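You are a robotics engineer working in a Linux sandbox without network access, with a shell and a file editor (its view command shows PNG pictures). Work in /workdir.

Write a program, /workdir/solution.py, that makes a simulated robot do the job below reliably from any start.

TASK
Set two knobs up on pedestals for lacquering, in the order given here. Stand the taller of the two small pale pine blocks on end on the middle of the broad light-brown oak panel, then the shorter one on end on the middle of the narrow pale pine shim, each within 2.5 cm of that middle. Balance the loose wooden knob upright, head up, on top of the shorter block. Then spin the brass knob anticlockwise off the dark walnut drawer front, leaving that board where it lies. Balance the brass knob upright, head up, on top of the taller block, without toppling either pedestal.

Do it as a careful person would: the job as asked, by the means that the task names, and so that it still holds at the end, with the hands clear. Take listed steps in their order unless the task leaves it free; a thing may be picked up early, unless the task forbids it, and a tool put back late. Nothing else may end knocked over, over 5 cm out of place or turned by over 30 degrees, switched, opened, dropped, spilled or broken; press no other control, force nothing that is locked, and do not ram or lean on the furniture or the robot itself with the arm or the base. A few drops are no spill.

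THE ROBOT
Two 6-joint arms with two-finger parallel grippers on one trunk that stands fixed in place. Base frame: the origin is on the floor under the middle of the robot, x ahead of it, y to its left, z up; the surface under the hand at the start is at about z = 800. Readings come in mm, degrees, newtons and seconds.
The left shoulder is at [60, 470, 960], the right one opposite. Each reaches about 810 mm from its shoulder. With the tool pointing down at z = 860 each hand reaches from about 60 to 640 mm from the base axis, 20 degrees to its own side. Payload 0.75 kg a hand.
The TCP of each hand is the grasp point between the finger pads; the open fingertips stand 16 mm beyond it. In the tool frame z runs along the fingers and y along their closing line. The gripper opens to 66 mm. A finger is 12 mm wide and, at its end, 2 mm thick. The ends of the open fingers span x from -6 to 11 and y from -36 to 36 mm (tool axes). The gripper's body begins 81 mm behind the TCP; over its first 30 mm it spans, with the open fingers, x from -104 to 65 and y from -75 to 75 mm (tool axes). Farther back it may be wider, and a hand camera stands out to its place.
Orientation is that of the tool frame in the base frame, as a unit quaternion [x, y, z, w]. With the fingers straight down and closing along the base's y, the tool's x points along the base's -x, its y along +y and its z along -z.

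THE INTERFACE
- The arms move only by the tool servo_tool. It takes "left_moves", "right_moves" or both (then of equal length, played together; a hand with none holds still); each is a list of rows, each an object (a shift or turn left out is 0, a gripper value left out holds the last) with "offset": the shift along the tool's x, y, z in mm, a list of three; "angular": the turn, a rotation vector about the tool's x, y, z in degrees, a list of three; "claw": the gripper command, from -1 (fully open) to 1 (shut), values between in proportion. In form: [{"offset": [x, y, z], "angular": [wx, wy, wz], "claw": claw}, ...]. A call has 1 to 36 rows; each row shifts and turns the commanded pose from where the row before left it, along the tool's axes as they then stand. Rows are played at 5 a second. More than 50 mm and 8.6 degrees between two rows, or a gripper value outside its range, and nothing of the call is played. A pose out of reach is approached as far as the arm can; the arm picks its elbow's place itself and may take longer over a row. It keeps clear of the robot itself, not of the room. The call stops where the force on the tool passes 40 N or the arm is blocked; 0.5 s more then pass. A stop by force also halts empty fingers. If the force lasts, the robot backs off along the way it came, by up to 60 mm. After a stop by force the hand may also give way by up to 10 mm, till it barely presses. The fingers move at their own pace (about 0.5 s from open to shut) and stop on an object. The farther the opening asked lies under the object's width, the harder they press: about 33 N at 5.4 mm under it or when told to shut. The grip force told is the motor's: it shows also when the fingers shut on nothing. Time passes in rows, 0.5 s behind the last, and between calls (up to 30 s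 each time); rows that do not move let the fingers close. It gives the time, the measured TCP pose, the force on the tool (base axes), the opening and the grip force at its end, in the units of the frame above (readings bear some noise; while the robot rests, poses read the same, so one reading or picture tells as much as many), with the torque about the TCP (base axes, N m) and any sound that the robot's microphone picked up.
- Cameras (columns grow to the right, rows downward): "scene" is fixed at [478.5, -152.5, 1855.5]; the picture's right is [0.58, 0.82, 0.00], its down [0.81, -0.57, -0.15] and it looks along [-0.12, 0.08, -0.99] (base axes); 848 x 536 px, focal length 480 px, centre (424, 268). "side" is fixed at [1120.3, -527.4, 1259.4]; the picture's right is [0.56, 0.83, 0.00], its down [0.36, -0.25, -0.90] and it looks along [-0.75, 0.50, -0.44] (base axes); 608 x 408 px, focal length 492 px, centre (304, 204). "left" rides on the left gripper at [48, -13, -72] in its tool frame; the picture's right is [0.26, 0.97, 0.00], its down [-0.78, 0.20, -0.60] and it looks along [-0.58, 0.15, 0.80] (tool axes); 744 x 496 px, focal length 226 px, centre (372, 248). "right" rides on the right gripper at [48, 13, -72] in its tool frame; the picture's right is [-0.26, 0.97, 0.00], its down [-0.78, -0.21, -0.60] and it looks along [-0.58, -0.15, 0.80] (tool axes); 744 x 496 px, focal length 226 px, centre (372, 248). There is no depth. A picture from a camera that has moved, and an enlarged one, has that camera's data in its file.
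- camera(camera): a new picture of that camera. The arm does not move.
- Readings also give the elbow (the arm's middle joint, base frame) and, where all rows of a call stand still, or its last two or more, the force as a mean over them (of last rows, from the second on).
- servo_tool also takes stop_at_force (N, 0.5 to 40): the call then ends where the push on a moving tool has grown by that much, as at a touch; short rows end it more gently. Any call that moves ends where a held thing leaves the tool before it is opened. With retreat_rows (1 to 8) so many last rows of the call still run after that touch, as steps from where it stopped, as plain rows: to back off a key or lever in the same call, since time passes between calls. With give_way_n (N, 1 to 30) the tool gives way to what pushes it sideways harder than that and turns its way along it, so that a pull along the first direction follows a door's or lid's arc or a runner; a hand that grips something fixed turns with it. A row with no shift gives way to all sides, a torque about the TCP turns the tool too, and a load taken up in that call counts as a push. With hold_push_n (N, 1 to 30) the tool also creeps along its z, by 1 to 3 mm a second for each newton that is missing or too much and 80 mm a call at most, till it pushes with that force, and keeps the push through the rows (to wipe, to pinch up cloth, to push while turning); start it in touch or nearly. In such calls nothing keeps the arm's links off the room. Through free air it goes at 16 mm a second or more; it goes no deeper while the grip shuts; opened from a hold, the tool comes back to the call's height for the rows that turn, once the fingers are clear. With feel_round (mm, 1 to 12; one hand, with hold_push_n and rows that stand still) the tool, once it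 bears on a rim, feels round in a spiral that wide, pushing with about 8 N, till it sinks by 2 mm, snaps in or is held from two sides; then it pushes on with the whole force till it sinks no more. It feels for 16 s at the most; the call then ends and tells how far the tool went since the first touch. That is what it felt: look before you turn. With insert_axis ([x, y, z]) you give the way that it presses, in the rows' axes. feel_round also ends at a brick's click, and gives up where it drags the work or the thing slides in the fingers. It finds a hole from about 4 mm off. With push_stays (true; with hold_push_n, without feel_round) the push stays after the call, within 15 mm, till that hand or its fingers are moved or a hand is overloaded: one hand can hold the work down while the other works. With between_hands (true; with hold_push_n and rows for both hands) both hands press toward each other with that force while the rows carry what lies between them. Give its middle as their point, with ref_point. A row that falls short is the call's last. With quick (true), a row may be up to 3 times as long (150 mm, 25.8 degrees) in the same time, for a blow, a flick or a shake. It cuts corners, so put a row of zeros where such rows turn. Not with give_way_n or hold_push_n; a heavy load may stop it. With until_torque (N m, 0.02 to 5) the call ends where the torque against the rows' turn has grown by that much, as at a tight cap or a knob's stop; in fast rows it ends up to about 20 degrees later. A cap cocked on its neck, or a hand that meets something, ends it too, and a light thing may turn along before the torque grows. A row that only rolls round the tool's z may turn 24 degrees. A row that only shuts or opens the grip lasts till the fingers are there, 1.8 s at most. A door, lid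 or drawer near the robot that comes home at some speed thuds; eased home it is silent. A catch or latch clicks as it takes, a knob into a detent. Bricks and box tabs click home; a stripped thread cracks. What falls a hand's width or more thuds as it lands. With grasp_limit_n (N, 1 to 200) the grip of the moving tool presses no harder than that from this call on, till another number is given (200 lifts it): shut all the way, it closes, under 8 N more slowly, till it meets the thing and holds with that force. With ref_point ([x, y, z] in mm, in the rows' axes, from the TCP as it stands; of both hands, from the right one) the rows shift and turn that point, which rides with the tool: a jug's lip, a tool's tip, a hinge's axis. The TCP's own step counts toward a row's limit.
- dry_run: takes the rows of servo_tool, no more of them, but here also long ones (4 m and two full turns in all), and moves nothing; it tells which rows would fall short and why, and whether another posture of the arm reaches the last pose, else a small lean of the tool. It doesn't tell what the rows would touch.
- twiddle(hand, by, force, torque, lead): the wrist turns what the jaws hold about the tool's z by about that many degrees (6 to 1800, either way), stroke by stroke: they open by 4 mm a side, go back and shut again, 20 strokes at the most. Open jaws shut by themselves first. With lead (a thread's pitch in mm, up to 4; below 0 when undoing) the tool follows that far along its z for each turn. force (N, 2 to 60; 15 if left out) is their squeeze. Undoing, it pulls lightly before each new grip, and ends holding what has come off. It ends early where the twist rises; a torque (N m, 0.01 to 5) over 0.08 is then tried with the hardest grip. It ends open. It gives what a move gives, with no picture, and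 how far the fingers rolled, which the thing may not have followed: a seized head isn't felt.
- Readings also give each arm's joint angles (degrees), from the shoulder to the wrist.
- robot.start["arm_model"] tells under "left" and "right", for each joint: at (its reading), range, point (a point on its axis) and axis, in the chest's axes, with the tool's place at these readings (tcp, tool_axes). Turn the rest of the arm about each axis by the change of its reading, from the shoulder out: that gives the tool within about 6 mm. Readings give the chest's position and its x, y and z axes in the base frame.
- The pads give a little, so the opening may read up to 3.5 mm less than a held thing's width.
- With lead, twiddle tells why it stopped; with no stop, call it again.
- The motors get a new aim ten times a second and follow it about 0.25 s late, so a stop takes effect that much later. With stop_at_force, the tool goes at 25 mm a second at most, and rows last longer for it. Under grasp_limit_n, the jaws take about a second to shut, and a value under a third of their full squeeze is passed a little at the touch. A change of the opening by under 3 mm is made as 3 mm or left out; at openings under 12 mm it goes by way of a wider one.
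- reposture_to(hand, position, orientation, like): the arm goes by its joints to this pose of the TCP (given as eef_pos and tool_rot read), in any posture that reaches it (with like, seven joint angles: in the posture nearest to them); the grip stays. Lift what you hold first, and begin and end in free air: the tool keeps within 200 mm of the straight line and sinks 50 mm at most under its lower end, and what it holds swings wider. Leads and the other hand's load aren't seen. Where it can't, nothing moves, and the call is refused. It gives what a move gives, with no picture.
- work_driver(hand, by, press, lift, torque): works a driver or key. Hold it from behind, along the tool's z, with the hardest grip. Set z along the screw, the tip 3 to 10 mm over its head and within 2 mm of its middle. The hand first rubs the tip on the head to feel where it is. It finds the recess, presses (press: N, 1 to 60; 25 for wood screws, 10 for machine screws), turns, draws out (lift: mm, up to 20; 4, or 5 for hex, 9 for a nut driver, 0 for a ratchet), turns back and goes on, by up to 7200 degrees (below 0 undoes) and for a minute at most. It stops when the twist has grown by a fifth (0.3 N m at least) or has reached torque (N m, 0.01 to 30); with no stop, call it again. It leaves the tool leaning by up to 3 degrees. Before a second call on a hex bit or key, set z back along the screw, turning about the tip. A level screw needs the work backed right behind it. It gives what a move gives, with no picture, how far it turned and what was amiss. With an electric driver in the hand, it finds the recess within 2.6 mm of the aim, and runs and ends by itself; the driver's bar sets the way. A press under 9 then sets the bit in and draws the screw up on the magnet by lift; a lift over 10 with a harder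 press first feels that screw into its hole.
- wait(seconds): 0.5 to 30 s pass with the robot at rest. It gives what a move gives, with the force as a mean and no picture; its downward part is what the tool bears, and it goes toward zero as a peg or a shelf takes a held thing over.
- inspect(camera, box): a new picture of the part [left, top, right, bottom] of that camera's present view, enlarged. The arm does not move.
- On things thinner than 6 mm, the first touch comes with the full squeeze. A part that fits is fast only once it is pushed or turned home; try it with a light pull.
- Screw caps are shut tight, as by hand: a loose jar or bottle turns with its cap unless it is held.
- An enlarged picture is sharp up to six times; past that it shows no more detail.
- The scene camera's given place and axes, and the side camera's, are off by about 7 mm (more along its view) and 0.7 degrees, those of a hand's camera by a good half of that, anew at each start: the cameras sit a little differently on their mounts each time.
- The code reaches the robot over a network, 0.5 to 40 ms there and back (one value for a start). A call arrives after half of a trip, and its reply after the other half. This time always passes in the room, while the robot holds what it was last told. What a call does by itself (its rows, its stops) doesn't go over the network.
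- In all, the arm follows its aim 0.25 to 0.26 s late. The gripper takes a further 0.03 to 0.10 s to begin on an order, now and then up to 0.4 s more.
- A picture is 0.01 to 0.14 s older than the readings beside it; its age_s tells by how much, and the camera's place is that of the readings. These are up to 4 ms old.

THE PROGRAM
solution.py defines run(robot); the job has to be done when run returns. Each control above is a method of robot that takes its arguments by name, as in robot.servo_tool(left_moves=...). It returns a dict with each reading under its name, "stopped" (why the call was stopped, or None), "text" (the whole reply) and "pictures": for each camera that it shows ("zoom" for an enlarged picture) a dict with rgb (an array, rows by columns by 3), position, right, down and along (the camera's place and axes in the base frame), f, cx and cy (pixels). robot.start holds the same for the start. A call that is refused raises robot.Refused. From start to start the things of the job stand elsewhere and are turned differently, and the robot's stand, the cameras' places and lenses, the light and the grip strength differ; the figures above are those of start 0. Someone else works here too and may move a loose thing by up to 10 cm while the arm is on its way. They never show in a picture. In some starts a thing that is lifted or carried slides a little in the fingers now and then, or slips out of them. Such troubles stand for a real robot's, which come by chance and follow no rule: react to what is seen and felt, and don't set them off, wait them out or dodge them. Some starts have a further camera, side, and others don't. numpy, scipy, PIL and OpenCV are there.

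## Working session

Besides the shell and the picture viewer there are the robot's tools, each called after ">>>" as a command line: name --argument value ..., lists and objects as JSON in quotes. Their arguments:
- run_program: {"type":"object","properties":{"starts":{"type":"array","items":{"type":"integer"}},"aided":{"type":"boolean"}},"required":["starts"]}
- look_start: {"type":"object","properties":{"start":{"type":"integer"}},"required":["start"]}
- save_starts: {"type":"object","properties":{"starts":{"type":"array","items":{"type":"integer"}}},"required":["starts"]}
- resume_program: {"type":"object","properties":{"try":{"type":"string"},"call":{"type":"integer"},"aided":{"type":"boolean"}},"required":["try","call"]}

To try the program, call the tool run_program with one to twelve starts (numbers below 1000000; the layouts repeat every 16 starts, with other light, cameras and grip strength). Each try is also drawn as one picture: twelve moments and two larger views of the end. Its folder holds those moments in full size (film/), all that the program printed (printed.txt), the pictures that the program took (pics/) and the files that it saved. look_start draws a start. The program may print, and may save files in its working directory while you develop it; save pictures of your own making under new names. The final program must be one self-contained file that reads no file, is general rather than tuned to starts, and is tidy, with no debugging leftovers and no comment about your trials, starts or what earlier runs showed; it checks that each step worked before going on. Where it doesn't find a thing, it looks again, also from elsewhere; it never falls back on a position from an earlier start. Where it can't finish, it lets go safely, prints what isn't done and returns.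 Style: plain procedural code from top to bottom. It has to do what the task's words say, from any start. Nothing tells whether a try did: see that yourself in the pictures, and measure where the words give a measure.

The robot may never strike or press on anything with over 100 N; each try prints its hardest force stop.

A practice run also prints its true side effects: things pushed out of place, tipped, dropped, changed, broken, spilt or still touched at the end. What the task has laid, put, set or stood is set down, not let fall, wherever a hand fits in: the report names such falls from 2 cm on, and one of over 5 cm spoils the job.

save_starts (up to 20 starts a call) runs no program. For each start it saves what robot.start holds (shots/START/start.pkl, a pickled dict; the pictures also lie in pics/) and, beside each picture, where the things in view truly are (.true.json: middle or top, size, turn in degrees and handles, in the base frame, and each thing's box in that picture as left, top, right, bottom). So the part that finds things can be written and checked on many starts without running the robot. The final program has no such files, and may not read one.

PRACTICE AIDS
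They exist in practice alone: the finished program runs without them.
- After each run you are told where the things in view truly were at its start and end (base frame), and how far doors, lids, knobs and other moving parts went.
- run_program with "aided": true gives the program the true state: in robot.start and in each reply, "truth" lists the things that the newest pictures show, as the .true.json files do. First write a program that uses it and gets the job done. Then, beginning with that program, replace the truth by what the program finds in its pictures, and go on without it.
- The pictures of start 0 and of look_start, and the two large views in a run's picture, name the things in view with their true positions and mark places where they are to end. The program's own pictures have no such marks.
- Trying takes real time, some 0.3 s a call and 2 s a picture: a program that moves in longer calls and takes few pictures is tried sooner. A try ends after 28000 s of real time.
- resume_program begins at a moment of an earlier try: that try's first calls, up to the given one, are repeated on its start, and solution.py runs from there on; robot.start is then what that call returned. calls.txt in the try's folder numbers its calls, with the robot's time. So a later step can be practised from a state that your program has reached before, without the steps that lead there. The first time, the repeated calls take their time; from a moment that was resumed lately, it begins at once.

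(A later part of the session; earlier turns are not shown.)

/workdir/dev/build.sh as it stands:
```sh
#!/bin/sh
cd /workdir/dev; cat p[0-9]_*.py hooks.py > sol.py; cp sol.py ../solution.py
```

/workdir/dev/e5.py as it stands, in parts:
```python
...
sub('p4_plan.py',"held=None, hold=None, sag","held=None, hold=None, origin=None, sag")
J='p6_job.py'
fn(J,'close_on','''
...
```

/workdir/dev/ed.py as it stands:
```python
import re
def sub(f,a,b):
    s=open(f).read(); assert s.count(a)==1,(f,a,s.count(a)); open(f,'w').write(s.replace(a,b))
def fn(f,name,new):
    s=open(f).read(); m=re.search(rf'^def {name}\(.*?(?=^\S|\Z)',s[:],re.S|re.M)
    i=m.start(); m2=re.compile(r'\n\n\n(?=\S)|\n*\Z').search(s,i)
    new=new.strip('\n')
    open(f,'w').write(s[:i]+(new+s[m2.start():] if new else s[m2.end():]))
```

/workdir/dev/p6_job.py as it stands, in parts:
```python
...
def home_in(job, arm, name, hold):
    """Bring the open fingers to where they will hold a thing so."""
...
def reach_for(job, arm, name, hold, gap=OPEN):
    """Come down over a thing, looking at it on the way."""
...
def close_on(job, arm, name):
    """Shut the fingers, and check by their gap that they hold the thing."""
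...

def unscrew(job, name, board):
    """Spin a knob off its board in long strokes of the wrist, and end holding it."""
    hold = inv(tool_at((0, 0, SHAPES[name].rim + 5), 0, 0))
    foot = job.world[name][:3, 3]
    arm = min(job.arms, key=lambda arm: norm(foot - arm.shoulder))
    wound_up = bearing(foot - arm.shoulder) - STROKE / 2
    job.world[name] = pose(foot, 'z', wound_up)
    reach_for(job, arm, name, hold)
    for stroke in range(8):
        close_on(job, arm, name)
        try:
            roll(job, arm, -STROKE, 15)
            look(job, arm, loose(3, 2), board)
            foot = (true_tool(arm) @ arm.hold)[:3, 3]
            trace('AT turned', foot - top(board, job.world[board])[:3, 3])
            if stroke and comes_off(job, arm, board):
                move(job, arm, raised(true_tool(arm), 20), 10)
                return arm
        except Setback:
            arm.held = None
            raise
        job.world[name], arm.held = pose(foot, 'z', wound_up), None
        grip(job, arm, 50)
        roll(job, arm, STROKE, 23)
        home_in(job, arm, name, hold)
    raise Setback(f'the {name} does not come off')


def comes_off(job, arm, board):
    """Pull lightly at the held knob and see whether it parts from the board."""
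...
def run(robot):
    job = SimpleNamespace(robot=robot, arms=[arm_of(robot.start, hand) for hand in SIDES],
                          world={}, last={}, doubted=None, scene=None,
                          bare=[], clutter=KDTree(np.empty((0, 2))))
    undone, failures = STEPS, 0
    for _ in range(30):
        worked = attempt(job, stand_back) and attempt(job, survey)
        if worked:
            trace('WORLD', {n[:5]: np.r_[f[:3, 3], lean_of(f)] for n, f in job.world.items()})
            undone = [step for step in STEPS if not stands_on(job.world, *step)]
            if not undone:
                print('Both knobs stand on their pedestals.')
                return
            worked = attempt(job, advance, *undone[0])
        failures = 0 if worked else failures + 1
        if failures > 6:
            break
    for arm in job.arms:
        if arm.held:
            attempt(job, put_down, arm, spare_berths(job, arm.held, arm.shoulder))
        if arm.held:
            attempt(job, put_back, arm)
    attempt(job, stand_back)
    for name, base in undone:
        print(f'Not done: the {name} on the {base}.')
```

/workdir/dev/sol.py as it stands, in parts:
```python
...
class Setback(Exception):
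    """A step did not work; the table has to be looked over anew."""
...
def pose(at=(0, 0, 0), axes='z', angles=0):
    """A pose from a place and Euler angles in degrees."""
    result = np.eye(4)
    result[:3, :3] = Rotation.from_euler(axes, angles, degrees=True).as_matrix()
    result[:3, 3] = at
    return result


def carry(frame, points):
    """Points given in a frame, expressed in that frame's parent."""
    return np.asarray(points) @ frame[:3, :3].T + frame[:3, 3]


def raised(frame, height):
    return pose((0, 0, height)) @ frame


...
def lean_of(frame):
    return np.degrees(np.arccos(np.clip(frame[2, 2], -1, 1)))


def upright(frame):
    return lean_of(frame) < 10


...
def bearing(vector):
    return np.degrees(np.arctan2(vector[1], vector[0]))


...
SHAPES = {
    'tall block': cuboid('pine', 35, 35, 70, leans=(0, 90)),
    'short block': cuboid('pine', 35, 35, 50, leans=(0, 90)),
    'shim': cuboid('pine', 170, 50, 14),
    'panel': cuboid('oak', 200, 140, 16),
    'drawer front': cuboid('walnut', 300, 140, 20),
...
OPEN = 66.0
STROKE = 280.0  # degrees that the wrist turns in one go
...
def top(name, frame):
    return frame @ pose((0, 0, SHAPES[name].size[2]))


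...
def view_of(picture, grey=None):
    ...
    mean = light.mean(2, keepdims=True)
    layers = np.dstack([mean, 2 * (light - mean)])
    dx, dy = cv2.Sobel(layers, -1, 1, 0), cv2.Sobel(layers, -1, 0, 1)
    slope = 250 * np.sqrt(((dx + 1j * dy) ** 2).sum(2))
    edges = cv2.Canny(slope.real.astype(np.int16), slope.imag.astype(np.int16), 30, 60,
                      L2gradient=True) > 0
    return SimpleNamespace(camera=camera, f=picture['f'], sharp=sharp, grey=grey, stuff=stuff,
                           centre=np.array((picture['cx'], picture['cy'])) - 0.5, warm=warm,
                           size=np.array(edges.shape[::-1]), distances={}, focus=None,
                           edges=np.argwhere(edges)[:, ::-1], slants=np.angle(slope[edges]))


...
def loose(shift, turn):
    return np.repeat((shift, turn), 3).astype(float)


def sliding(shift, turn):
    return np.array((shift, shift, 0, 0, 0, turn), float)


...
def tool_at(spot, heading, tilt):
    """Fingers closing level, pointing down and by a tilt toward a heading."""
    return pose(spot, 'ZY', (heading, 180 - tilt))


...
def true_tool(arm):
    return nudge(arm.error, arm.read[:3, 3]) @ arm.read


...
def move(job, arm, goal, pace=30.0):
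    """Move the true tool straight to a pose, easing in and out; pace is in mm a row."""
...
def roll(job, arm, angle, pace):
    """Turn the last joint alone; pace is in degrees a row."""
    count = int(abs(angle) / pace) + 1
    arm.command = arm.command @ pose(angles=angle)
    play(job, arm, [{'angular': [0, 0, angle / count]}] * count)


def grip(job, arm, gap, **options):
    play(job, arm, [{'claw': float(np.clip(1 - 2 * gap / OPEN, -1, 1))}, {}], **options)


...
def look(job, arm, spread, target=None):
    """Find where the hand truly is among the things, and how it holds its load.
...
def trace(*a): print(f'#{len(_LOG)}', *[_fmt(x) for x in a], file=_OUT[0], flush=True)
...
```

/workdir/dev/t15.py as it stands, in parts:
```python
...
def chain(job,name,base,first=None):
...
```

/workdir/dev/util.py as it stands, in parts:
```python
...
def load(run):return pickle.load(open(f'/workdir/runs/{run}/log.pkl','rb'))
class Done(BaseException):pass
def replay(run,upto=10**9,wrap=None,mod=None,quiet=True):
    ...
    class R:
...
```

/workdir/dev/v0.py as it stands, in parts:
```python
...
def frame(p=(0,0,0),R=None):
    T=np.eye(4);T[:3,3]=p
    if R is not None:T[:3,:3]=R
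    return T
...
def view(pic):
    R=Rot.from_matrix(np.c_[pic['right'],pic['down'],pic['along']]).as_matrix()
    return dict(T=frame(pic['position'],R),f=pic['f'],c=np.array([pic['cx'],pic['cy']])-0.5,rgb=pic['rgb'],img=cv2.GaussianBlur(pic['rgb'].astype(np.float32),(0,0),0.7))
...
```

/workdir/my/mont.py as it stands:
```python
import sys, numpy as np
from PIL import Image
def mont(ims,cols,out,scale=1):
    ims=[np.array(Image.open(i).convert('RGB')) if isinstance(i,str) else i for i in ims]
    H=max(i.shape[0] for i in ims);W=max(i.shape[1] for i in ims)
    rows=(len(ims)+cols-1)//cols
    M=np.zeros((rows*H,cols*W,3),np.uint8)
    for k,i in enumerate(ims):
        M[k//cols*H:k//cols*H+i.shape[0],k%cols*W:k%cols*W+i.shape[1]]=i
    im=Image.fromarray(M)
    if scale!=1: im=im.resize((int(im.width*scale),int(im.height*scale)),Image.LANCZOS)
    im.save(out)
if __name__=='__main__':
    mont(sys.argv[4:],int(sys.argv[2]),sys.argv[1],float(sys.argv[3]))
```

```bash
cd /workdir/runs; ls | tail -30; grep -n -A400 "DROP brass" 014_start21/trace.txt | grep -vE " joints " | cut -c1-220 | head -90
```

```text
011_start11
011_start13
011_start15
011_start16
011_start17
011_start19
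012_start20
012_start21
012_start22
012_start23
012_start24
012_start25
012_start26
012_start27
012_start28
012_start29
012_start30
012_start31
013_start32
013_start33
013_start34
013_start35
014_start18
014_start20
014_start21
014_start22
014_start23
014_start24
014_start25
014_start28
350:#204 DROP brass knob [380.6 -82.8 860.0] [374.3 -71.7 853.5]
351-#204 SETBACK dropped
352-#206 move r 5 [380.6 -83.4 950.0] miss [-58.0 9.8 -75.2] 2.14 F [11.2 17.6 -1.7] g 66
354-#206 RESYNC [-41.6 0.5 -15.8 -2.9 14.6 114.1]
355-#207 move r 2 [322.6 -73.6 904.8] miss [-0.4 -1.3 -1.8] 0.58 F [-1.2 -2.8 -8.1] g 66
357-#209 move r 37 [300.0 -560.0 1030.0] miss [4.5 -5.0 1.8] 0.8 F [-7.5 4.9 -7.6] g 66
359-#210 TRUTH ((pine  50 (671 127 839) 180 -60))
360-#210 board drawer front 1
361-#210 board panel 0.98
362-#210 board shim 0.93
363-#213 pieces set() ((tall  0.63 (487 -359 816) 0) (woode 0.03 (673 133 814) 0) (woode 0.65 (672 130 864) 0) (short 0.06 (482 -369 816) 0) (short 0.35 (673 130 814) 0) (brass 0.06 (386 -67 849) 127) (brass 0.1 (367 -73
364-#214 move r 15 [273.6 -121.6 980.0] miss [-3.1 -4.7 -0.2] 0.96 F [-3.5 -12.7 -2.0] g 66
366-#215 look None [2.1 1.9 2.8] [-1.0 -1.3 3.8] {drawe:1 panel:1 shim:0.93 tall :0.97 short:0.82 woode:1 brass:0.17}
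367-#216 pieces set() ((brass 0.08 (404 -57 828) 69) (brass 0.1 (367 -73 853) 176) (brass 0.69 (372 -72 820) 0))
368-#217 move r 15 [300.0 -560.0 1030.0] miss [4.9 -1.8 1.3] 1.26 F [-10.2 5.2 -8.9] g 66
370-#217 WORLD {drawe:[372.9 -70.8 800.0 0.0] panel:[485.7 -361.2 800.0 0.0] shim:[672.9 130.7 800.0 0.0] tall :[486.6 -358.7 816.0 0.0] short:[672.7 130.2 814.0 0.0] woode:[672.4 129.8 864.0 0.0] brass:[371.7 -71.7 820.
371-#218 move r 17 [371.7 -71.7 908.1] miss [-5.4 -2.1 0.9] 1 F [-11.4 -16.2 -2.4] g 66
373-#219 look brass knob [4.1 2.8 1.6] [0.0 -0.9 4.1] {drawe:1 panel:1 tall :0.91 brass:0.8}
374-#220 move r 4 [371.7 -71.7 880.1] miss [-1.2 -1.2 -0.2] 0.51 F [2.1 3.9 5.9] g 66
376-#221 again {brass knob:0.67} [0.4 -0.1 0.2]
377-#221 look brass knob [4.0 3.1 1.6] [0.0 -0.9 4.1] {drawe:1 panel:1 tall :0.88 brass:0.67}
378-#222 move r 3 [371.7 -71.7 862.1] miss [-0.9 0.7 0.4] 0.43 F [2.2 4.7 6.4] g 66
380-#223 again {brass knob:0.55} [0.1 0.2 0.3]
381-#223 look brass knob [4.1 3.5 1.6] [0.0 -0.8 4.1] {drawe:1 panel:0.93 tall :0.49 brass:0.59}
382-#223 AT grasp [0.9 -2.1 -14.2]
383-#224 move r 3 [371.7 -71.7 848.1] miss [1.5 -0.5 -0.4] 0.38 F [2.1 5.0 6.3] g 66
385-#225 again {brass knob:0.73} [-0.1 0.7 1.0]
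386-#225 look brass knob [3.6 4.0 1.7] [-0.1 -0.9 4.2] {drawe:1 panel:0.78 tall :0.44 brass:0.64}
387-#225 AT grasp [-0.2 -0.1 0.5]
388-#226 closed 28.1
389-#228 hold {brass knob:0.61} [0.1 0.4 27.0] moved [-0.2 0.2 -0.5] [-0.5 1.6 -0.1]
390-#228 hold {brass knob:0.97} [2.1 -0.2 16.0] moved [1.8 -0.4 -11.6] [0.6 -0.7 0.3]
391-#228 again {drawer front:0.12} [0.8 0.2 0.0]
392-#228 look drawer front [1.8 2.0 0.8] [-0.0 -0.5 2.1] {drawe:0.18}
393-#228 SETBACK the drawer front is not where it was
394-#230 move r 9 [371.7 -77.3 950.0] miss [-2.9 -1.9 -0.2] 0.51 F [-1.8 -2.9 -7.8] g 66
396-#232 move r 38 [300.0 -560.0 1030.0] miss [5.6 -3.6 0.7] 0.94 F [-8.8 4.7 -5.9] g 66
398-#233 TRUTH ((pine  50 (671 127 839) 180 -60))
399-#233 board drawer front 1
400-#233 board panel 0.98
401-#233 board shim 0.93
402-#236 pieces set() ((tall  0.65 (487 -359 816) 0) (woode 0.08 (672 133 814) 0) (woode 0.65 (672 130 864) 0) (short 0.08 (482 -369 816) 0) (short 0.35 (673 130 814) 0) (brass 0.01 (382 -64 850) 127) (brass 0.02 (370 -7
403-#236 WORLD {drawe:[375.7 -76.7 800.0 0.0] panel:[485.8 -361.2 800.0 0.0] shim:[673.0 130.7 800.0 0.0] tall :[486.6 -358.6 816.0 0.0] short:[672.7 130.2 814.0 0.0] woode:[672.3 129.8 864.0 0.0] brass:[374.5 -77.7 820.
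404-#237 move r 17 [374.5 -77.7 908.1] miss [-5.5 -2.6 -0.8] 0.94 F [-12.0 -17.0 -2.6] g 66
406-#238 look brass knob [3.8 2.8 2.1] [0.1 -1.0 4.1] {drawe:1 panel:0.97 tall :0.92 brass:0.74}
407-#239 move r 4 [374.5 -77.7 880.1] miss [-3.4 0.4 -1.8] 0.63 F [1.5 3.3 5.3] g 66
409-#240 again {brass knob:0.56} [0.0 0.1 0.0]
410-#240 look brass knob [4.5 3.2 1.5] [0.1 -1.0 4.0] {drawe:1 panel:0.93 tall :0.86 brass:0.49}
411-#240 SETBACK the brass knob is not where it was
412-#241 move r 6 [370.6 -77.0 950.0] miss [-0.7 -3.0 -1.1] 0.66 F [-1.9 -1.1 -9.3] g 66
414-#242 move r 17 [300.0 -560.0 1030.0] miss [5.5 -4.1 1.5] 1.13 F [-8.1 4.4 -6.3] g 66
416-#243 TRUTH ((pine  50 (671 127 839) 180 -60))
417-#243 board drawer front 1
418-#243 board panel 0.98
419-#243 board shim 0.93
420-#246 pieces set() ((tall  0.63 (487 -359 816) 0) (woode 0.1 (673 133 814) 0) (woode 0.65 (672 130 864) 0) (short 0.1 (482 -369 816) 0) (short 0.35 (673 130 814) 0) (brass 0.09 (369 -78 853) 175) (brass 0.4 (375 -78 8
421-#247 move r 15 [276.0 -126.4 980.0] miss [-3.0 -1.7 1.1] 0.9 F [-4.6 -12.0 -2.4] g 66
423-#248 look None [2.4 1.9 2.8] [-1.0 -1.3 3.8] {drawe:1 panel:0.99 shim:0.93 tall :1 short:0.95 woode:0.92 brass:0.15}
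424-#249 pieces set() ((brass 0.08 (408 -62 828) 70) (brass 0.09 (369 -78 853) 175) (brass 0.57 (375 -78 820) 0))
425-#250 move r 15 [300.0 -560.0 1030.0] miss [7.3 -2.5 0.8] 1.27 F [-9.1 4.8 -7.9] g 66
427-#250 WORLD {drawe:[375.7 -76.7 800.0 0.0] panel:[485.7 -361.2 800.0 0.0] shim:[673.1 130.7 800.0 0.0] tall :[486.6 -358.6 816.0 0.0] short:[672.7 130.2 814.0 0.0] woode:[672.3 129.8 864.0 0.0] brass:[374.6 -77.7 820.
428-#251 move r 17 [374.6 -77.7 908.1] miss [-2.7 -0.7 2.1] 0.8 F [-12.1 -16.9 -2.8] g 66
430-#252 again {brass knob:0.75} [0.1 0.1 0.4]
431-#252 look brass knob [4.3 2.7 1.7] [0.1 -1.0 4.0] {drawe:1 panel:0.97 tall :0.94 brass:0.7}
432-#253 move r 4 [374.6 -77.7 880.1] miss [0.2 0.9 2.9] 0.6 F [2.9 3.4 5.8] g 66
434-#254 again {brass knob:0.63} [0.2 0.1 0.4]
435-#254 look brass knob [4.7 3.2 1.7] [0.0 -0.9 4.0] {drawe:1 panel:0.97 tall :0.91 brass:0.57}
436-#255 move r 3 [374.6 -77.7 862.1] miss [0.7 -0.5 1.0] 0.45 F [3.2 3.9 5.7] g 66
438-#256 again {brass knob:0.68} [0.1 0.2 0.5]
439-#256 look brass knob [4.2 3.1 1.6] [-0.0 -0.9 4.1] {drawe:1 panel:0.96 tall :0.52 brass:0.65}
440-#256 AT grasp [-0.4 -1.3 -14.7]
441-#257 move r 3 [374.6 -77.7 848.1] miss [0.0 0.9 0.2] 0.11 F [2.2 4.7 6.2] g 66
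443-#258 look brass knob [4.0 3.7 1.6] [-0.0 -0.9 4.2] {drawe:1 panel:0.89 tall :0.36 brass:0.74}
444-#258 AT grasp [1.5 -1.4 -0.1]
445-#259 closed 28.6
446-#261 hold {brass knob:0.73} [-2.1 1.1 28.8] moved [-0.6 -0.4 0.6] [0.3 1.6 0.0]
447-#261 hold {brass knob:0.57} [-8.6 1.2 21.4] moved [-7.0 -0.2 -6.8] [-0.3 -11.6 0.6]
448-#261 again {drawer front:0.97} [-4.5 -6.3 0.6]
449-#261 look drawer front [1.2 2.8 1.6] [-0.4 0.6 4.3] {drawe:0.97}
450-#261 AT turned [-4.8 0.5 -9.2]
451-#264 again {brass knob:0.74} [4.4 -7.1 0.8]
452-#264 look brass knob [1.6 3.2 1.7] [-0.1 0.1 4.7] {drawe:1 panel:0.81 tall :0.11 brass:0.41}
453-#264 SETBACK the brass knob is not where it was
454-#266 move r 9 [370.8 -80.2 950.0] miss [-2.1 -2.8 -1.8] 0.41 F [-1.6 -1.8 -8.6] g 66
456-#267 move r 17 [300.0 -560.0 1030.0] miss [5.8 -4.5 1.9] 0.83 F [-9.4 5.8 -7.9] g 66
458-#268 TRUTH ((pine  50 (671 127 839) 180 -60))
459-#268 board drawer front 1
460-#268 board panel 0.98
461-#268 board shim 0.93
462-#271 pieces set() ((tall  0.65 (487 -359 816) 0) (woode 0.08 (672 132 814) 0) (woode 0.65 (672 130 864) 0) (short 0.07 (482 -369 816) 0) (short 0.35 (673 130 814) 0) (brass 0.06 (387 -76 850) 127) (brass 0.08 (368 -8
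```

```bash
cd /workdir/runs; sed -n '462,2000p' 014_start21/trace.txt | grep -E "closed|hold|AT turned|AT pulled|SETBACK|TEXT|WORLD" | cut -c1-200 | head -70; cat 014_start21/printed.txt | tail; cd /workdir/dev; cat util.py | head -60
```

```text
#275 WORLD {drawe:[374.3 -82.3 800.0 0.0] panel:[485.7 -361.2 800.0 0.0] shim:[673.0 130.7 800.0 0.0] tall :[486.6 -358.6 816.0 0.0] short:[672.7 130.2 814.0 0.0] woode:[672.4 129.8 864.0 0.0] brass:[
#284 closed 29.4
#286 hold {brass knob:0.58} [-0.8 0.0 27.9] moved [0.1 -0.7 -1.1] [1.9 1.1 0.2]
#286 hold {brass knob:0.99} [1.6 0.8 22.1] moved [2.6 0.1 -7.0] [-1.8 0.4 0.3]
#286 AT turned [-1.1 1.3 5.0]
#292 closed 30.8
#294 hold {brass knob:0.93} [-1.6 0.5 28.8] moved [-0.6 0.8 0.7] [-1.3 -0.7 -0.2]
#294 hold {brass knob:0.94} [-1.5 0.6 28.7] moved [-0.5 0.9 0.6] [-1.6 -0.7 -0.6]
#294 AT turned [-2.7 2.0 6.3]
#296 hold {brass knob:0.9} [-1.5 0.7 28.7] moved [0.1 0.2 -0.1] [-0.4 0.3 0.2]
#296 hold {brass knob:0.91} [-1.5 0.7 28.7] moved [0.0 0.2 -0.1] [-0.3 0.3 0.2]
#296 AT pulled 7.78 8.17
#299 hold {brass knob:0.9} [-1.7 0.5 29.6] moved [-0.2 -0.2 0.8] [-0.0 0.5 0.1]
#299 hold {brass knob:0.9} [-1.7 0.4 29.6] moved [-0.2 -0.2 0.8] [-0.0 0.5 0.1]
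#301 hold {brass knob:0.95} [-1.7 0.4 29.6] moved [-0.0 -0.0 -0.0] [0.1 -0.1 0.2]
#301 hold {brass knob:0.94} [-1.7 0.5 29.5] moved [0.0 0.0 -0.1] [0.0 -0.1 0.3]
#303 hold {brass knob:0.97} [-1.7 0.5 29.5] moved [0.0 0.1 -0.0] [-0.1 0.0 -0.0]
#303 hold {brass knob:0.96} [-1.7 0.5 29.5] moved [0.0 0.1 -0.0] [-0.1 0.0 0.0]
#305 hold {brass knob:0.94} [-1.7 0.5 29.5] moved [0.0 -0.0 0.0] [0.1 0.0 0.1]
#305 hold {brass knob:0.94} [-1.7 0.5 29.5] moved [0.0 -0.0 0.0] [0.1 0.0 0.2]
#307 hold {brass knob:0.93} [-1.6 0.4 29.5] moved [0.1 -0.1 -0.1] [0.3 -0.0 -0.1]
#307 hold {brass knob:0.93} [-1.6 0.4 29.5] moved [0.1 -0.1 -0.1] [0.4 -0.0 -0.2]
#314 WORLD {drawe:[372.0 -84.9 800.0 0.0] panel:[485.7 -361.2 800.0 0.0] shim:[673.1 130.7 800.0 0.0] tall :[486.6 -358.6 816.0 0.0] short:[672.7 130.2 814.0 0.0] woode:[672.3 129.8 864.0 0.0] brass:[
Setback: dropped.
Setback: the tall block is not where it was.
Setback: dropped.
Setback: dropped.
Setback: dropped.
Setback: the drawer front is not where it was.
Setback: the brass knob is not where it was.
Setback: the brass knob is not where it was.
Both knobs stand on their pedestals.
real 867 cpu 83
import sys,pickle,json,glob,time; sys.path.insert(0,'/workdir/my')
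from mont import mont
import sol; from sol import *
NM={'oak panel':'panel','pine shim':'shim','large oak knob':'wooden knob','walnut drawer front':'drawer front','brass knob':'brass knob'}
def truth(L):
    o={}
    for t in L:
        n=NM.get(t['name'])
        if t['name']=='pine block':n='tall block' if max(t['size'])>60 else 'short block'
        if n:o[n]=pose([*t['centre'][:2],t['foot_top_z'][0]],'z',t['yaw'])
    return o
def shot(s):
    d=pickle.load(open(f'/workdir/shots/{s}/start.pkl','rb'));L=[]
    for f in glob.glob(f'/workdir/shots/{s}/pics/*.true.json'):L+=json.load(open(f))['things']
    return d,truth(L)
def draw(view,things,col=(0,255,0),im=None):
    im=np.clip(view.sharp*1.3,0,255).astype(np.uint8) if im is None else im
    for n,f in things.items():
        P=outline(view,n,f,things,300)[0];im[cells(view,project(view,P))]=col
    return im
def fk(m,q):
    T=np.eye(4)
    for i in range(7):
        T=T@nudge(np.r_[0,0,0,np.array(m['axis'][i])*(q[i]-m['at'][i])],np.array(m['point'][i]))
    E=pose(m['tcp']);E[:3,:3]=Rotation.from_matrix(np.array(m['tool_axes']).T).as_matrix()
    return pose((0,0,960))@T@E
def ik(m,T,q):
    from scipy.optimize import least_squares
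    f=lambda q:(lambda D:np.r_[D[:3,3],turn_of(D)*3,q[2]])(inv(T)@fk(m,q))
    return least_squares(f,q).x
def rd(r,h):
    T=pose(r[h+'_eef_pos']);T[:3,:3]=Rotation.from_quat(r[h+'_tool_rot']).as_matrix();return T
def load(run):return pickle.load(open(f'/workdir/runs/{run}/log.pkl','rb'))
class Done(BaseException):pass
def replay(run,upto=10**9,wrap=None,mod=None,quiet=True):
    import importlib.util,types
    if mod is None:
        sp=importlib.util.spec_from_file_location('s'+run,f'/workdir/runs/{run}/solution.py');mod=importlib.util.module_from_spec(sp);sp.loader.exec_module(mod)
    st,log=load(run)
    class R:
        start=st;i=0
        class Refused(Exception):pass
        def __getattr__(s,n):
            def f(**k):
                if R.i>=min(upto,len(log)):raise Done
                m,_,r=log[R.i];R.i+=1
                if m!=n:print('diverged',R.i,m,n);raise Done
                return r
            return f
    mod.trace=(lambda *a:None) if quiet else (lambda *a:print(f'#{R.i}',*[sol._fmt(x) for x in a]))
    if wrap:wrap(mod,R)
    try:mod._run(R())
    except Done:pass
    return mod
```

```bash
cd /workdir/dev; cat > t27.py <<'E'
import pickle,sys,numpy as np
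st,log=pickle.load(open(f'/workdir/runs/{sys.argv[1]}/log.pkl','rb'))
a,b=int(sys.argv[2]),int(sys.argv[3])
for i,(n,k,r) in enumerate(log,1):
    if a<=i<=b and isinstance(r,dict):
        t=[(x['name'][:6],x['centre'],x['tilt'],x['yaw']) for x in r.get('truth',[]) if 'brass' in x['name'] or 'drawer' in x['name']]
        print(i,n,k.get('camera',''),r.get('right_eef_pos'),r.get('right_force'),r.get('right_wrist_torque'),r.get('right_finger_gap'),t if n!='servo_tool' else '')
E
python t27.py 014_start21 178 270 | cut -c1-220
```

```text
178 camera scene None None None None [('walnut', [370.0, -70.0, 810.0], 0, -90.0), ('brass ', [370.0, -70.0, 836.0], 0, -90.0)]
179 inspect scene None None None None [('walnut', [370.0, -70.0, 810.0], 0, -90.0), ('brass ', [370.0, -70.0, 836.0], 0, -90.0)]
180 inspect scene None None None None [('walnut', [370.0, -70.0, 810.0], 0, -90.0), ('brass ', [370.0, -70.0, 836.0], 0, -90.0)]
181 inspect scene None None None None [('walnut', [370.0, -70.0, 810.0], 0, -90.0), ('brass ', [370.0, -70.0, 836.0], 0, -90.0)]
182 servo_tool  [363.2, -75.8, 902.0] [-11.2, -15.4, -2.7] [0.08, 0.05, -0.04] 66.0 
183 camera right None None None None [('walnut', [370.0, -70.0, 810.0], 0, -90.0), ('brass ', [370.0, -70.0, 836.0], 0, -90.0)]
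184 servo_tool  [367.5, -71.3, 876.7] [-13.3, -16.2, -1.4] [0.25, -0.16, 0.03] 66.0 
185 camera right None None None None [('walnut', [370.0, -70.0, 810.0], 0, -90.0), ('brass ', [370.0, -70.0, 836.0], 0, -90.0)]
186 servo_tool  [370.4, -72.7, 860.7] [3.2, 4.7, 6.5] [-0.39, 0.17, 0.0] 66.0 
187 camera right None None None None [('walnut', [370.0, -70.0, 810.0], 0, -90.0), ('brass ', [370.0, -70.0, 836.0], 0, -90.0)]
188 servo_tool  [370.2, -72.8, 847.2] [4.0, 2.9, 5.6] [-0.3, 0.34, -0.03] 66.0 
189 camera right None None None None [('walnut', [370.0, -70.0, 810.0], 0, -90.0), ('brass ', [370.0, -70.0, 836.0], 0, -90.0)]
190 servo_tool  [370.0, -73.6, 845.6] [2.1, 2.0, 6.3] [-0.36, 0.25, 0.01] 30.9 
191 servo_tool  [369.1, -72.4, 847.8] [2.7, 4.0, 10.9] [0.43, -0.3, -0.03] 30.8 
192 camera right None None None None [('walnut', [369.0, -70.0, 810.0], 0, -90.0), ('brass ', [369.0, -70.0, 840.0], 0, -171.0)]
193 servo_tool  [369.4, -72.9, 846.9] [0.5, 0.9, 3.8] [-0.18, 0.24, -0.08] 49.6 
194 servo_tool  [368.3, -73.0, 844.0] [-1.5, -3.2, 3.9] [-0.22, 0.27, -0.03] 49.6 
195 camera right None None None None [('walnut', [369.0, -70.0, 810.0], 0, -90.0), ('brass ', [369.0, -70.0, 840.0], 0, -170.0)]
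196 servo_tool  [368.5, -73.5, 848.4] [-1.5, -1.4, -7.4] [0.23, -0.26, 0.02] 49.6 
197 camera right None None None None [('walnut', [369.0, -70.0, 810.0], 0, -90.0), ('brass ', [369.0, -70.0, 840.0], 0, -170.0)]
198 servo_tool  [369.3, -73.3, 850.4] [1.5, 3.0, -2.2] [-0.15, -0.08, -0.03] 31.1 
199 servo_tool  [369.0, -72.6, 852.1] [7.2, 10.6, -4.9] [-0.04, -0.07, 0.04] 30.9 
200 camera right None None None None [('walnut', [369.0, -71.0, 810.0], 0, -90.0), ('brass ', [369.0, -70.0, 841.0], 0, 109.0)]
201 servo_tool  [368.2, -73.5, 860.2] [-0.6, -1.8, -8.5] [0.35, -0.19, -0.03] 30.9 
202 camera right None None None None [('walnut', [369.0, -71.0, 810.0], 0, -90.0), ('brass ', [369.0, -71.0, 849.0], 0, 109.0)]
203 servo_tool  [367.6, -74.0, 880.1] [-1.4, -2.7, -8.6] [0.38, -0.21, -0.04] 30.9 
204 servo_tool  [373.9, -85.1, 886.6] [13.0, 17.6, -0.1] [-0.27, 0.37, -0.02] 43.0 
205 servo_tool  [374.2, -86.0, 887.1] [14.1, 16.9, -1.4] [-0.28, 0.31, -0.01] 66.0 
206 servo_tool  [316.2, -76.2, 873.2] [11.2, 17.6, -1.7] [-0.31, 0.33, 0.0] 66.0 
207 servo_tool  [315.8, -77.5, 901.4] [-1.2, -2.8, -8.1] [0.44, -0.16, 0.0] 66.0 
208 servo_tool  [297.6, -566.6, 1030.1] [-9.2, 4.6, -8.2] [-0.16, -0.39, 0.03] 66.0 
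209 servo_tool  [298.1, -567.6, 1030.2] [-7.5, 4.9, -7.6] [-0.14, -0.35, 0.01] 66.0 
210 camera scene None None None None [('walnut', [369.0, -71.0, 810.0], 0, -90.0), ('brass ', [369.0, -71.0, 841.0], 0, 109.0)]
211 inspect scene None None None None [('walnut', [369.0, -71.0, 810.0], 0, -90.0), ('brass ', [369.0, -71.0, 841.0], 0, 109.0)]
212 inspect scene None None None None [('walnut', [369.0, -71.0, 810.0], 0, -90.0), ('brass ', [369.0, -71.0, 841.0], 0, 109.0)]
213 inspect scene None None None None [('walnut', [369.0, -71.0, 810.0], 0, -90.0), ('brass ', [369.0, -71.0, 841.0], 0, 109.0)]
214 servo_tool  [264.2, -128.9, 978.2] [-3.5, -12.7, -2.0] [-0.35, 0.21, -0.16] 66.0 
215 camera right None None None None [('walnut', [369.0, -71.0, 810.0], 0, -90.0), ('brass ', [369.0, -71.0, 841.0], 0, 109.0)]
216 inspect right None None None None [('walnut', [369.0, -71.0, 810.0], 0, -90.0), ('brass ', [369.0, -71.0, 841.0], 0, 109.0)]
217 servo_tool  [302.8, -563.7, 1028.5] [-10.2, 5.2, -8.9] [-0.21, -0.37, -0.06] 66.0 
218 servo_tool  [364.2, -75.7, 906.2] [-11.4, -16.2, -2.4] [0.38, -0.21, 0.0] 66.0 
219 camera right None None None None [('walnut', [369.0, -71.0, 810.0], 0, -90.0), ('brass ', [369.0, -71.0, 841.0], 0, 109.0)]
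220 servo_tool  [366.4, -75.7, 878.3] [2.1, 3.9, 5.9] [-0.31, 0.32, 0.01] 66.0 
221 camera right None None None None [('walnut', [369.0, -71.0, 810.0], 0, -90.0), ('brass ', [369.0, -71.0, 841.0], 0, 109.0)]
222 servo_tool  [366.8, -74.2, 860.9] [2.2, 4.7, 6.4] [-0.39, 0.2, 0.04] 66.0 
223 camera right None None None None [('walnut', [369.0, -71.0, 810.0], 0, -90.0), ('brass ', [369.0, -71.0, 841.0], 0, 109.0)]
224 servo_tool  [369.1, -75.7, 846.1] [2.1, 5.0, 6.3] [-0.25, 0.34, -0.05] 66.0 
225 camera right None None None None [('walnut', [369.0, -71.0, 810.0], 0, -90.0), ('brass ', [369.0, -71.0, 841.0], 0, 109.0)]
226 servo_tool  [369.3, -77.3, 842.5] [0.5, 1.7, 4.0] [-0.15, -0.01, 0.07] 28.1 
227 servo_tool  [369.9, -79.4, 839.2] [1.1, 0.1, 1.0] [-0.03, 0.08, -0.55] 27.5 
228 camera right None None None None [('walnut', [372.0, -77.0, 810.0], 0, 121.0), ('brass ', [372.0, -77.0, 841.0], 0, -38.0)]
229 servo_tool  [369.9, -79.3, 839.2] [-4.1, -6.3, -0.2] [0.15, -0.06, -0.05] 66.0 
230 servo_tool  [367.0, -81.2, 949.0] [-1.8, -2.9, -7.8] [0.36, -0.24, 0.04] 66.0 
231 servo_tool  [304.4, -561.6, 1029.3] [-9.9, 5.3, -7.7] [-0.13, -0.38, 0.03] 66.0 
232 servo_tool  [303.8, -565.6, 1029.9] [-8.8, 4.7, -5.9] [-0.03, -0.18, 0.01] 66.0 
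233 camera scene None None None None [('walnut', [372.0, -77.0, 810.0], 0, 121.0), ('brass ', [372.0, -77.0, 841.0], 0, -38.0)]
234 inspect scene None None None None [('walnut', [372.0, -77.0, 810.0], 0, 121.0), ('brass ', [372.0, -77.0, 841.0], 0, -38.0)]
235 inspect scene None None None None [('walnut', [372.0, -77.0, 810.0], 0, 121.0), ('brass ', [372.0, -77.0, 841.0], 0, -38.0)]
236 inspect scene None None None None [('walnut', [372.0, -77.0, 810.0], 0, 121.0), ('brass ', [372.0, -77.0, 841.0], 0, -38.0)]
237 servo_tool  [367.2, -82.3, 906.5] [-12.0, -17.0, -2.6] [0.31, -0.3, 0.09] 66.0 
238 camera right None None None None [('walnut', [372.0, -77.0, 810.0], 0, 121.0), ('brass ', [372.0, -77.0, 841.0], 0, -38.0)]
239 servo_tool  [367.3, -80.1, 876.2] [1.5, 3.3, 5.3] [-0.39, 0.24, 0.09] 66.0 
240 camera right None None None None [('walnut', [372.0, -77.0, 810.0], 0, 121.0), ('brass ', [372.0, -77.0, 841.0], 0, -38.0)]
241 servo_tool  [365.4, -83.2, 947.4] [-1.9, -1.1, -9.3] [0.33, -0.26, 0.05] 66.0 
242 servo_tool  [301.0, -567.3, 1030.0] [-8.1, 4.4, -6.3] [0.03, -0.09, -0.06] 66.0 
243 camera scene None None None None [('walnut', [372.0, -77.0, 810.0], 0, 121.0), ('brass ', [372.0, -77.0, 841.0], 0, -38.0)]
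244 inspect scene None None None None [('walnut', [372.0, -77.0, 810.0], 0, 121.0), ('brass ', [372.0, -77.0, 841.0], 0, -38.0)]
245 inspect scene None None None None [('walnut', [372.0, -77.0, 810.0], 0, 121.0), ('brass ', [372.0, -77.0, 841.0], 0, -38.0)]
246 inspect scene None None None None [('walnut', [372.0, -77.0, 810.0], 0, 121.0), ('brass ', [372.0, -77.0, 841.0], 0, -38.0)]
247 servo_tool  [268.5, -131.3, 979.6] [-4.6, -12.0, -2.4] [-0.36, 0.22, -0.2] 66.0 
248 camera right None None None None [('walnut', [372.0, -77.0, 810.0], 0, 121.0), ('brass ', [372.0, -77.0, 841.0], 0, -38.0)]
249 inspect right None None None None [('walnut', [372.0, -77.0, 810.0], 0, 121.0), ('brass ', [372.0, -77.0, 841.0], 0, -38.0)]
250 servo_tool  [304.9, -564.4, 1028.0] [-9.1, 4.8, -7.9] [-0.22, -0.31, 0.01] 66.0 
251 servo_tool  [369.5, -80.3, 907.4] [-12.1, -16.9, -2.8] [0.33, -0.34, 0.08] 66.0 
252 camera right None None None None [('walnut', [372.0, -77.0, 810.0], 0, 121.0), ('brass ', [372.0, -77.0, 841.0], 0, -38.0)]
253 servo_tool  [370.5, -79.5, 881.3] [2.9, 3.4, 5.8] [-0.29, 0.33, -0.05] 66.0 
254 camera right None None None None [('walnut', [372.0, -77.0, 810.0], 0, 121.0), ('brass ', [372.0, -77.0, 841.0], 0, -38.0)]
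255 servo_tool  [370.6, -81.4, 861.4] [3.2, 3.9, 5.7] [-0.3, 0.35, 0.04] 66.0 
256 camera right None None None None [('walnut', [372.0, -77.0, 810.0], 0, 121.0), ('brass ', [372.0, -77.0, 841.0], 0, -38.0)]
257 servo_tool  [370.4, -79.9, 846.7] [2.2, 4.7, 6.2] [-0.4, 0.24, 0.04] 66.0 
258 camera right None None None None [('walnut', [372.0, -77.0, 810.0], 0, 121.0), ('brass ', [372.0, -77.0, 841.0], 0, -38.0)]
259 servo_tool  [371.3, -82.4, 844.1] [1.1, 1.4, 4.2] [-0.18, 0.01, 0.03] 28.6 
260 servo_tool  [369.2, -84.3, 838.6] [-9.1, -12.2, 0.4] [0.27, -0.36, 0.0] 27.4 
261 camera right None None None None [('walnut', [370.0, -82.0, 810.0], 0, 143.0), ('brass ', [371.0, -82.0, 841.0], 1, 64.0)]
262 servo_tool  [369.9, -83.3, 838.6] [-5.8, -6.5, -0.3] [0.34, -0.25, 0.0] 50.3 
263 servo_tool  [369.4, -83.5, 838.5] [-0.2, 0.4, 0.2] [-0.06, -0.03, 0.02] 50.3 
264 camera right None None None None [('walnut', [370.0, -82.0, 810.0], 0, 143.0), ('brass ', [370.0, -82.0, 840.0], 0, 64.0)]
265 servo_tool  [369.2, -83.4, 838.6] [-1.6, -2.3, -0.4] [0.21, -0.18, 0.03] 66.0 
266 servo_tool  [367.1, -86.2, 946.5] [-1.6, -1.8, -8.6] [0.42, -0.2, -0.02] 66.0 
267 servo_tool  [304.2, -567.7, 1030.2] [-9.4, 5.8, -7.9] [-0.2, -0.4, -0.04] 66.0 
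268 camera scene None None None None [('walnut', [370.0, -82.0, 810.0], 0, 143.0), ('brass ', [370.0, -82.0, 840.0], 0, 64.0)]
269 inspect scene None None None None [('walnut', [370.0, -82.0, 810.0], 0, 143.0), ('brass ', [370.0, -82.0, 840.0], 0, 64.0)]
270 inspect scene None None None None [('walnut', [370.0, -82.0, 810.0], 0, 143.0), ('brass ', [370.0, -82.0, 840.0], 0, 64.0)]
```

```bash
cd /workdir/dev; mkdir -p old/c4; cp p[0-9]_*.py old/c4/
grep -h "AT turned" ../runs/01[123]_*/trace.txt | awk '{gsub(/\]/,""); printf "%s ", $NF}'; echo
python - <<'E'
from ed import *
fn('p6_job.py','unscrew','''
def unscrew(job, name, board):
    """Spin a knob off its board in long strokes of the wrist, and end holding it."""
    hold = inv(tool_at((0, 0, SHAPES[name].rim + 5), 0, 0))
    foot = raised(job.world[name], job.risen)[:3, 3]
    arm = min(job.arms, key=lambda arm: norm(foot - arm.shoulder))
    wound_up = bearing(foot - arm.shoulder) - STROKE / 2
    job.world[name] = pose(foot, 'z', wound_up)
    reach_for(job, arm, name, hold)
    for stroke in range(8):
        close_on(job, arm, name)
        try:
            roll(job, arm, -STROKE, 15)
            look(job, arm, loose(3, 2), board)
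            foot = (true_tool(arm) @ arm.hold)[:3, 3]
            job.risen = np.clip(foot[2] - top(board, job.world[board])[2, 3], 0, 6)
            trace('AT turned', foot - top(board, job.world[board])[:3, 3])
            if stroke and comes_off(job, arm, board):
                move(job, arm, raised(true_tool(arm), 20), 10)
                return arm
        except Setback:
            arm.held = None
            raise
        job.world[name], arm.held = pose(foot, 'z', wound_up), None
        grip(job, arm, 50)
        roll(job, arm, STROKE, 23)
        home_in(job, arm, name, hold)
    raise Setback(f'the {name} does not come off')
''')
sub('p6_job.py',"doubted=None, scene=None,\n","doubted=None, scene=None, risen=0,\n")
E
cat t16.py; grep -E "WORLD|TRUTH|SETBACK" ../runs/014_start20/trace.txt | cut -c1-330 | head -8
```

```text
3.5 6.5 3.7 6.1 3.6 4.8 3.8 5.0 3.6 6.8 3.8 6.2 3.6 5.6 3.5 5.0 3.5 8.7 3.6 5.5 3.8 6.2 3.8 5.4 3.7 5.1 3.5 5.9 3.8 5.6 3.5 5.1 3.8 6.6 3.8 5.5 
from t15 import *
import collections
rng=np.random.default_rng(1);C=collections.defaultdict(collections.Counter);t0=time.time();n=0
for s in range(int(sys.argv[1]),16,2):
    job=mkjob(s,0);W=dict(job.world)
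    for name,base in STEPS:
        a=W[name][:3,3];b=top(base,W[base])[:3,3]
        for lean in SHAPES[name].leans[1:]:
          for rep in range(2):
            while True:
                p=a+(b-a)*rng.uniform(0,0.7)+np.r_[rng.normal(size=2)*35,0];p[2]=800
                for bd in BOARDS:
                    if over(bd,W[bd],p[None],-8)[0]:p[2]=top(bd,W[bd])[2,3]
                F=resting(name,p,rng.uniform(0,360),lean);job.world=dict(W)
                if p[0]>240 and clearance(job,carry(F,SHAPES[name].edges[::8,0]),name)>-0.5:break
            job.world[name]=F;o=chain(job,name,base);n+=1
            res=o[-1] if o[-1].isupper() else len(o);C[name,round(lean)][res]+=1
            if isinstance(res,str) and len(sys.argv)>1:
                sh=min((a.shoulder for a in job.arms),key=lambda q:norm(q-p));print(s,name[:5],round(lean),p,'r',norm((p-sh)[:2]).round(),'ax',((bearing(F[:2,2])-bearing(p-sh)+180)%360-180).round(),o)
        W[name]=pose(b,'z',20)
for k,v in C.items():print(k,dict(v))
print((time.time()-t0)/n)
#7 TRUTH ()
#11 WORLD {drawe:[358.7 -19.7 800.0 0.0] panel:[595.5 -111.2 800.0 0.0] shim:[566.3 239.3 800.0 0.0] tall :[429.1 -304.9 800.0 0.0] short:[324.6 235.0 800.0 0.0] woode:[398.9 306.7 800.0 0.0] brass:[359.1 -19.7 820.0 0.0]}
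#22 SETBACK dropped
#26 TRUTH ((pine  70 (428 -196 817) 90 -179))
#30 WORLD {drawe:[358.6 -19.7 800.0 0.0] panel:[595.5 -111.1 800.0 0.0] shim:[566.3 239.3 800.0 0.0] tall :[451.2 -195.4 817.5 89.7] short:[324.6 235.0 800.0 0.0] woode:[398.8 306.7 800.0 0.0] brass:[359.2 -19.6 820.0 0.0]}
#30 SETBACK the tall block is out of reach
#32 TRUTH ((pine  70 (428 -196 817) 90 -179))
#36 WORLD {drawe:[358.6 -19.7 800.0 0.0] panel:[595.6 -111.1 800.0 0.0] shim:[566.3 239.3 800.0 0.0] tall :[451.2 -195.4 817.5 89.8] short:[324.6 235.0 800.0 0.0] woode:[398.8 306.7 800.0 0.0] brass:[359.1 -19.6 820.0 0.0]}
```

```bash
cd /workdir/dev; cat t15.py; python - <<'E'
from ed import *
fn('p4_plan.py','grasps','''
def grasps(name, frame):
    """Ways to take a thing with the fingers closing level, as (drawback, tool pose, opening).
    If need be it is taken askew, and a lying thing by its ends or with the very fingertips."""
    shape = SHAPES[name]
    _, width, length = shape.size
    head = shape.rim if shape.round else length - 11
    axis, tilts = bearing(frame[:2, 2]), range(-45, 65, 5)
    if upright(frame):
        axis, tilts = bearing(frame[:2, 0]), range(0, 65, 5)
        ways = [(0, head, skew, 4, OPEN) for skew in range(0, 180, 15 if shape.round else 90)]
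        ways += [(15, head, skew, 4, OPEN) for skew in (20, 70, 110, 160)]
    elif lean_of(frame) > 160:
        ways = [(0, head, skew, 12, OPEN) for skew in range(0, 180, 15)]
    else:
        waist, narrow = head if shape.round else length / 2, width + 12
        ways = [(0, head, 0, 8, OPEN), (2, head, 0, 8, narrow), (3, waist, 0, 8, narrow)]
        ways += [(6, waist, skew, 8, OPEN) for skew in (-25, 25)]
        ways += [(8, length / 2, 90, 8, length + 16)] * int(length + 16 <= OPEN)
        ways += [(12, waist, 0, 14 if shape.round else 24, narrow)]
    return [(drawback, tool_at(carry(frame, (0, 0, along)), axis + skew + back, tilt)
             @ pose((-2, 0, -short)), gap)
            for drawback, along, skew, short, gap in ways for back in (0, 180) for tilt in tilts]
''')
E
./build.sh; cat > t28.py <<'E'
from t15 import *
J=[]
def wrap(mod,R):
    pu=mod.pick_up
    def f(job,name,ranks):
        if R.i>25: J.append(job); raise Done
        return pu(job,name,ranks)
    mod.pick_up=f
replay('014_start20',wrap=wrap)
job=J[0]
print(chain(job,'tall block','panel'))
E
python t28.py
```

```text
from util import *
from types import SimpleNamespace as NS
np.set_printoptions(precision=0,suppress=True,linewidth=200)
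sol.trace=lambda *a:None
def mkjob(s,err=0):
    d,T=shot(s); v=view_of(d['pictures']['scene']); job=NS(world=T,arms=[arm_of(d,h) for h in SIDES])
    map_table(job,v)
    for a in job.arms:a.error[:2]=err*np.array((0.87,-0.5*SIDES[a.hand]))
    return job
def chain(job,name,base,first=None):
    out=[]
    for k in range(5):
        goal=top(base,job.world[base])[:3,3];ranks=[[berth_at(goal,base)],*spare_berths(job,name,goal)]
        if first and k==0: arm,hold=first;tot=0
        else:
            for b in ranks:
                tot,arm,hold,gap=best_grasp(job,name,b)
                if arm:hold=squared(name,hold);break
            else: return out+['NOGRASP']
        for r,b in enumerate(ranks):
            t,be,tool=best_place(job,arm,name,hold,b)
            if t<np.inf:break
        else: return out+['NOPLACE']
        job.world[name]=tool@hold; j=joints_of(arm,as_read(arm,tool))
        out.append(f'{arm.hand[0]}{r}:{tot:.0f} t{180-lean_of(tool):.0f} e{j[2]:.0f} b{j[4]:.0f}')
        if r==0:return out
    return out+['LOOP']
if __name__=='__main__':
  for s in range(16):
    job=mkjob(s,-14);o=[]
    for name,base in STEPS:
        f=None
        if name=='brass knob':f=(min(job.arms,key=lambda a:norm(job.world[name][:3,3]-a.shoulder)),inv(tool_at((0,0,26),0,0)))
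        o.append('>'.join(chain(job,name,base,f)))
    print(s,' | '.join(o))
Setback: dropped.
['r0:22 t60 e60 b48']
```

```bash
cd /workdir/dev; (timeout 550 python t16.py 0 > a.txt 2>&1 &) ; timeout 550 python t16.py 1 > b.txt 2>&1; sleep 5; cat a.txt b.txt | cut -c1-160
```

```text
(no output)
```

```bash
cd /workdir/dev; export OMP_NUM_THREADS=1 OPENBLAS_NUM_THREADS=1; grep -c " again " ../runs/01[1234]_*/trace.txt | grep -v ":0"; cat > t29.py <<'E'
from util import *
for run in sys.argv[1:]:
    def wrap(mod,R):
        f0=mod.fit
        def f(view,things,others,pivot,spread,slack=None):
            r=f0(view,things,others,pivot,spread,slack)
            if len(things)==1 and np.allclose(spread,sliding(5,4)+loose(1,.5)):
                n=list(things)[0]
                v=SimpleNamespace(**vars(view)|{'distances':{},'stuff':dict.fromkeys(view.stuff,np.ones(view.warm.shape,bool))})
                q=f0(v,things,others,pivot,spread)
                print(run,R.i,n,round(r[2][n],2),(r[1][n]-things[n])[:3,3].round(1),'|',round(q[2][n],2),(q[1][n]-things[n])[:3,3].round(1),flush=True)
            return r
        mod.fit=f; mod.print=lambda *a:print('   ',*a)
    replay(run,wrap=wrap)
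E
```

```text
../runs/011_start16/trace.txt:2
../runs/011_start17/trace.txt:1
../runs/012_start24/trace.txt:1
../runs/012_start30/trace.txt:1
../runs/014_start21/trace.txt:13
../runs/014_start22/trace.txt:1
../runs/014_start23/trace.txt:1
../runs/014_start24/trace.txt:10
../runs/014_start25/trace.txt:1
```

```bash
cd /workdir/dev; export OMP_NUM_THREADS=1 OPENBLAS_NUM_THREADS=1; (timeout 560 python -u t29.py 014_start24 011_start16 011_start17 014_start22 > a.txt 2>&1 &) ; timeout 560 python -u t29.py 012_start24 012_start30 014_start23 014_start25 > b.txt 2>&1; sleep 10; cat a.txt b.txt | cut -c1-160
```

```text
    Setback: dropped.
    Setback: dropped.
014_start24 80 short block 0.0 [ 1.2 -0.8 -0. ] | 0.11 [-1.1  0.1 -0. ]
    Setback: the short block is not where it was.
    Setback: dropped.
014_start24 150 wooden knob 0.7 [-0. -0.  0.] | 0.93 [-0. -0. -0.]
014_start24 152 wooden knob 0.49 [-0. -0. -0.] | 0.92 [-0.1  0.  -0. ]
    Setback: the wooden knob is not where it was.
014_start24 175 wooden knob 0.54 [0. 0. 0.] | 0.92 [0.2 0.5 0.2]
    Setback: the wooden knob is not where it was.
014_start24 194 wooden knob 0.71 [0. 0. 0.] | 0.9 [-0. -0. -0.]
014_start24 196 wooden knob 0.67 [ 0. -0. -0.] | 0.9 [-0.   0.1  0. ]
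014_start24 198 wooden knob 0.52 [0. 0. 0.] | 0.92 [ 0.   0.1 -0. ]
    Setback: the wooden knob is not where it was.
014_start24 217 wooden knob 0.7 [0.1 0.1 0.1] | 0.99 [0.1 0.1 0.1]
014_start24 221 wooden knob 0.55 [ 0.  -0.1  0. ] | 0.91 [0.4 0.4 0.1]
014_start24 223 wooden knob 0.6 [0. 0. 0.] | 0.94 [-0.1 -0.1 -0. ]
    Setback: dropped.
    Both knobs stand on their pedestals.
    Setback: dropped.
011_start16 32 tall block 0.03 [-35.6  -8.7   0.5] | 0.14 [-27.8  -6.4  -0.3]
    Setback: the tall block is not where it was.
    Setback: dropped.
    Setback: dropped.
012_start24 41 short block 0.0 [-0. -0. -0.] | 0.02 [-3.2 -7.   0.2]
    Setback: the short block is not where it was.
    Both knobs stand on their pedestals.
012_start30 121 drawer front 1.0 [-0.2 -0.1 -0.4] | 1.0 [-0.2 -0.1 -0.4]
    Both knobs stand on their pedestals.
    Setback: dropped.
014_start23 61 short block 0.01 [ 1.1 -0.3  0. ] | 0.04 [-11.6   2.6  -0. ]
    Setback: the short block is not where it was.
    Setback: dropped.
    Setback: dropped.
    Setback: dropped.
    Both knobs stand on their pedestals.
    Setback: dropped.
014_start25 66 short block 0.0 [ 0.  0. -0.] | 0.0 [-0.1  0.2 -0. ]
    Setback: the short block is not where it was.
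    Setback: dropped.
    Setback: dropped.
    Setback: dropped.
    Both knobs stand on their pedestals.
```

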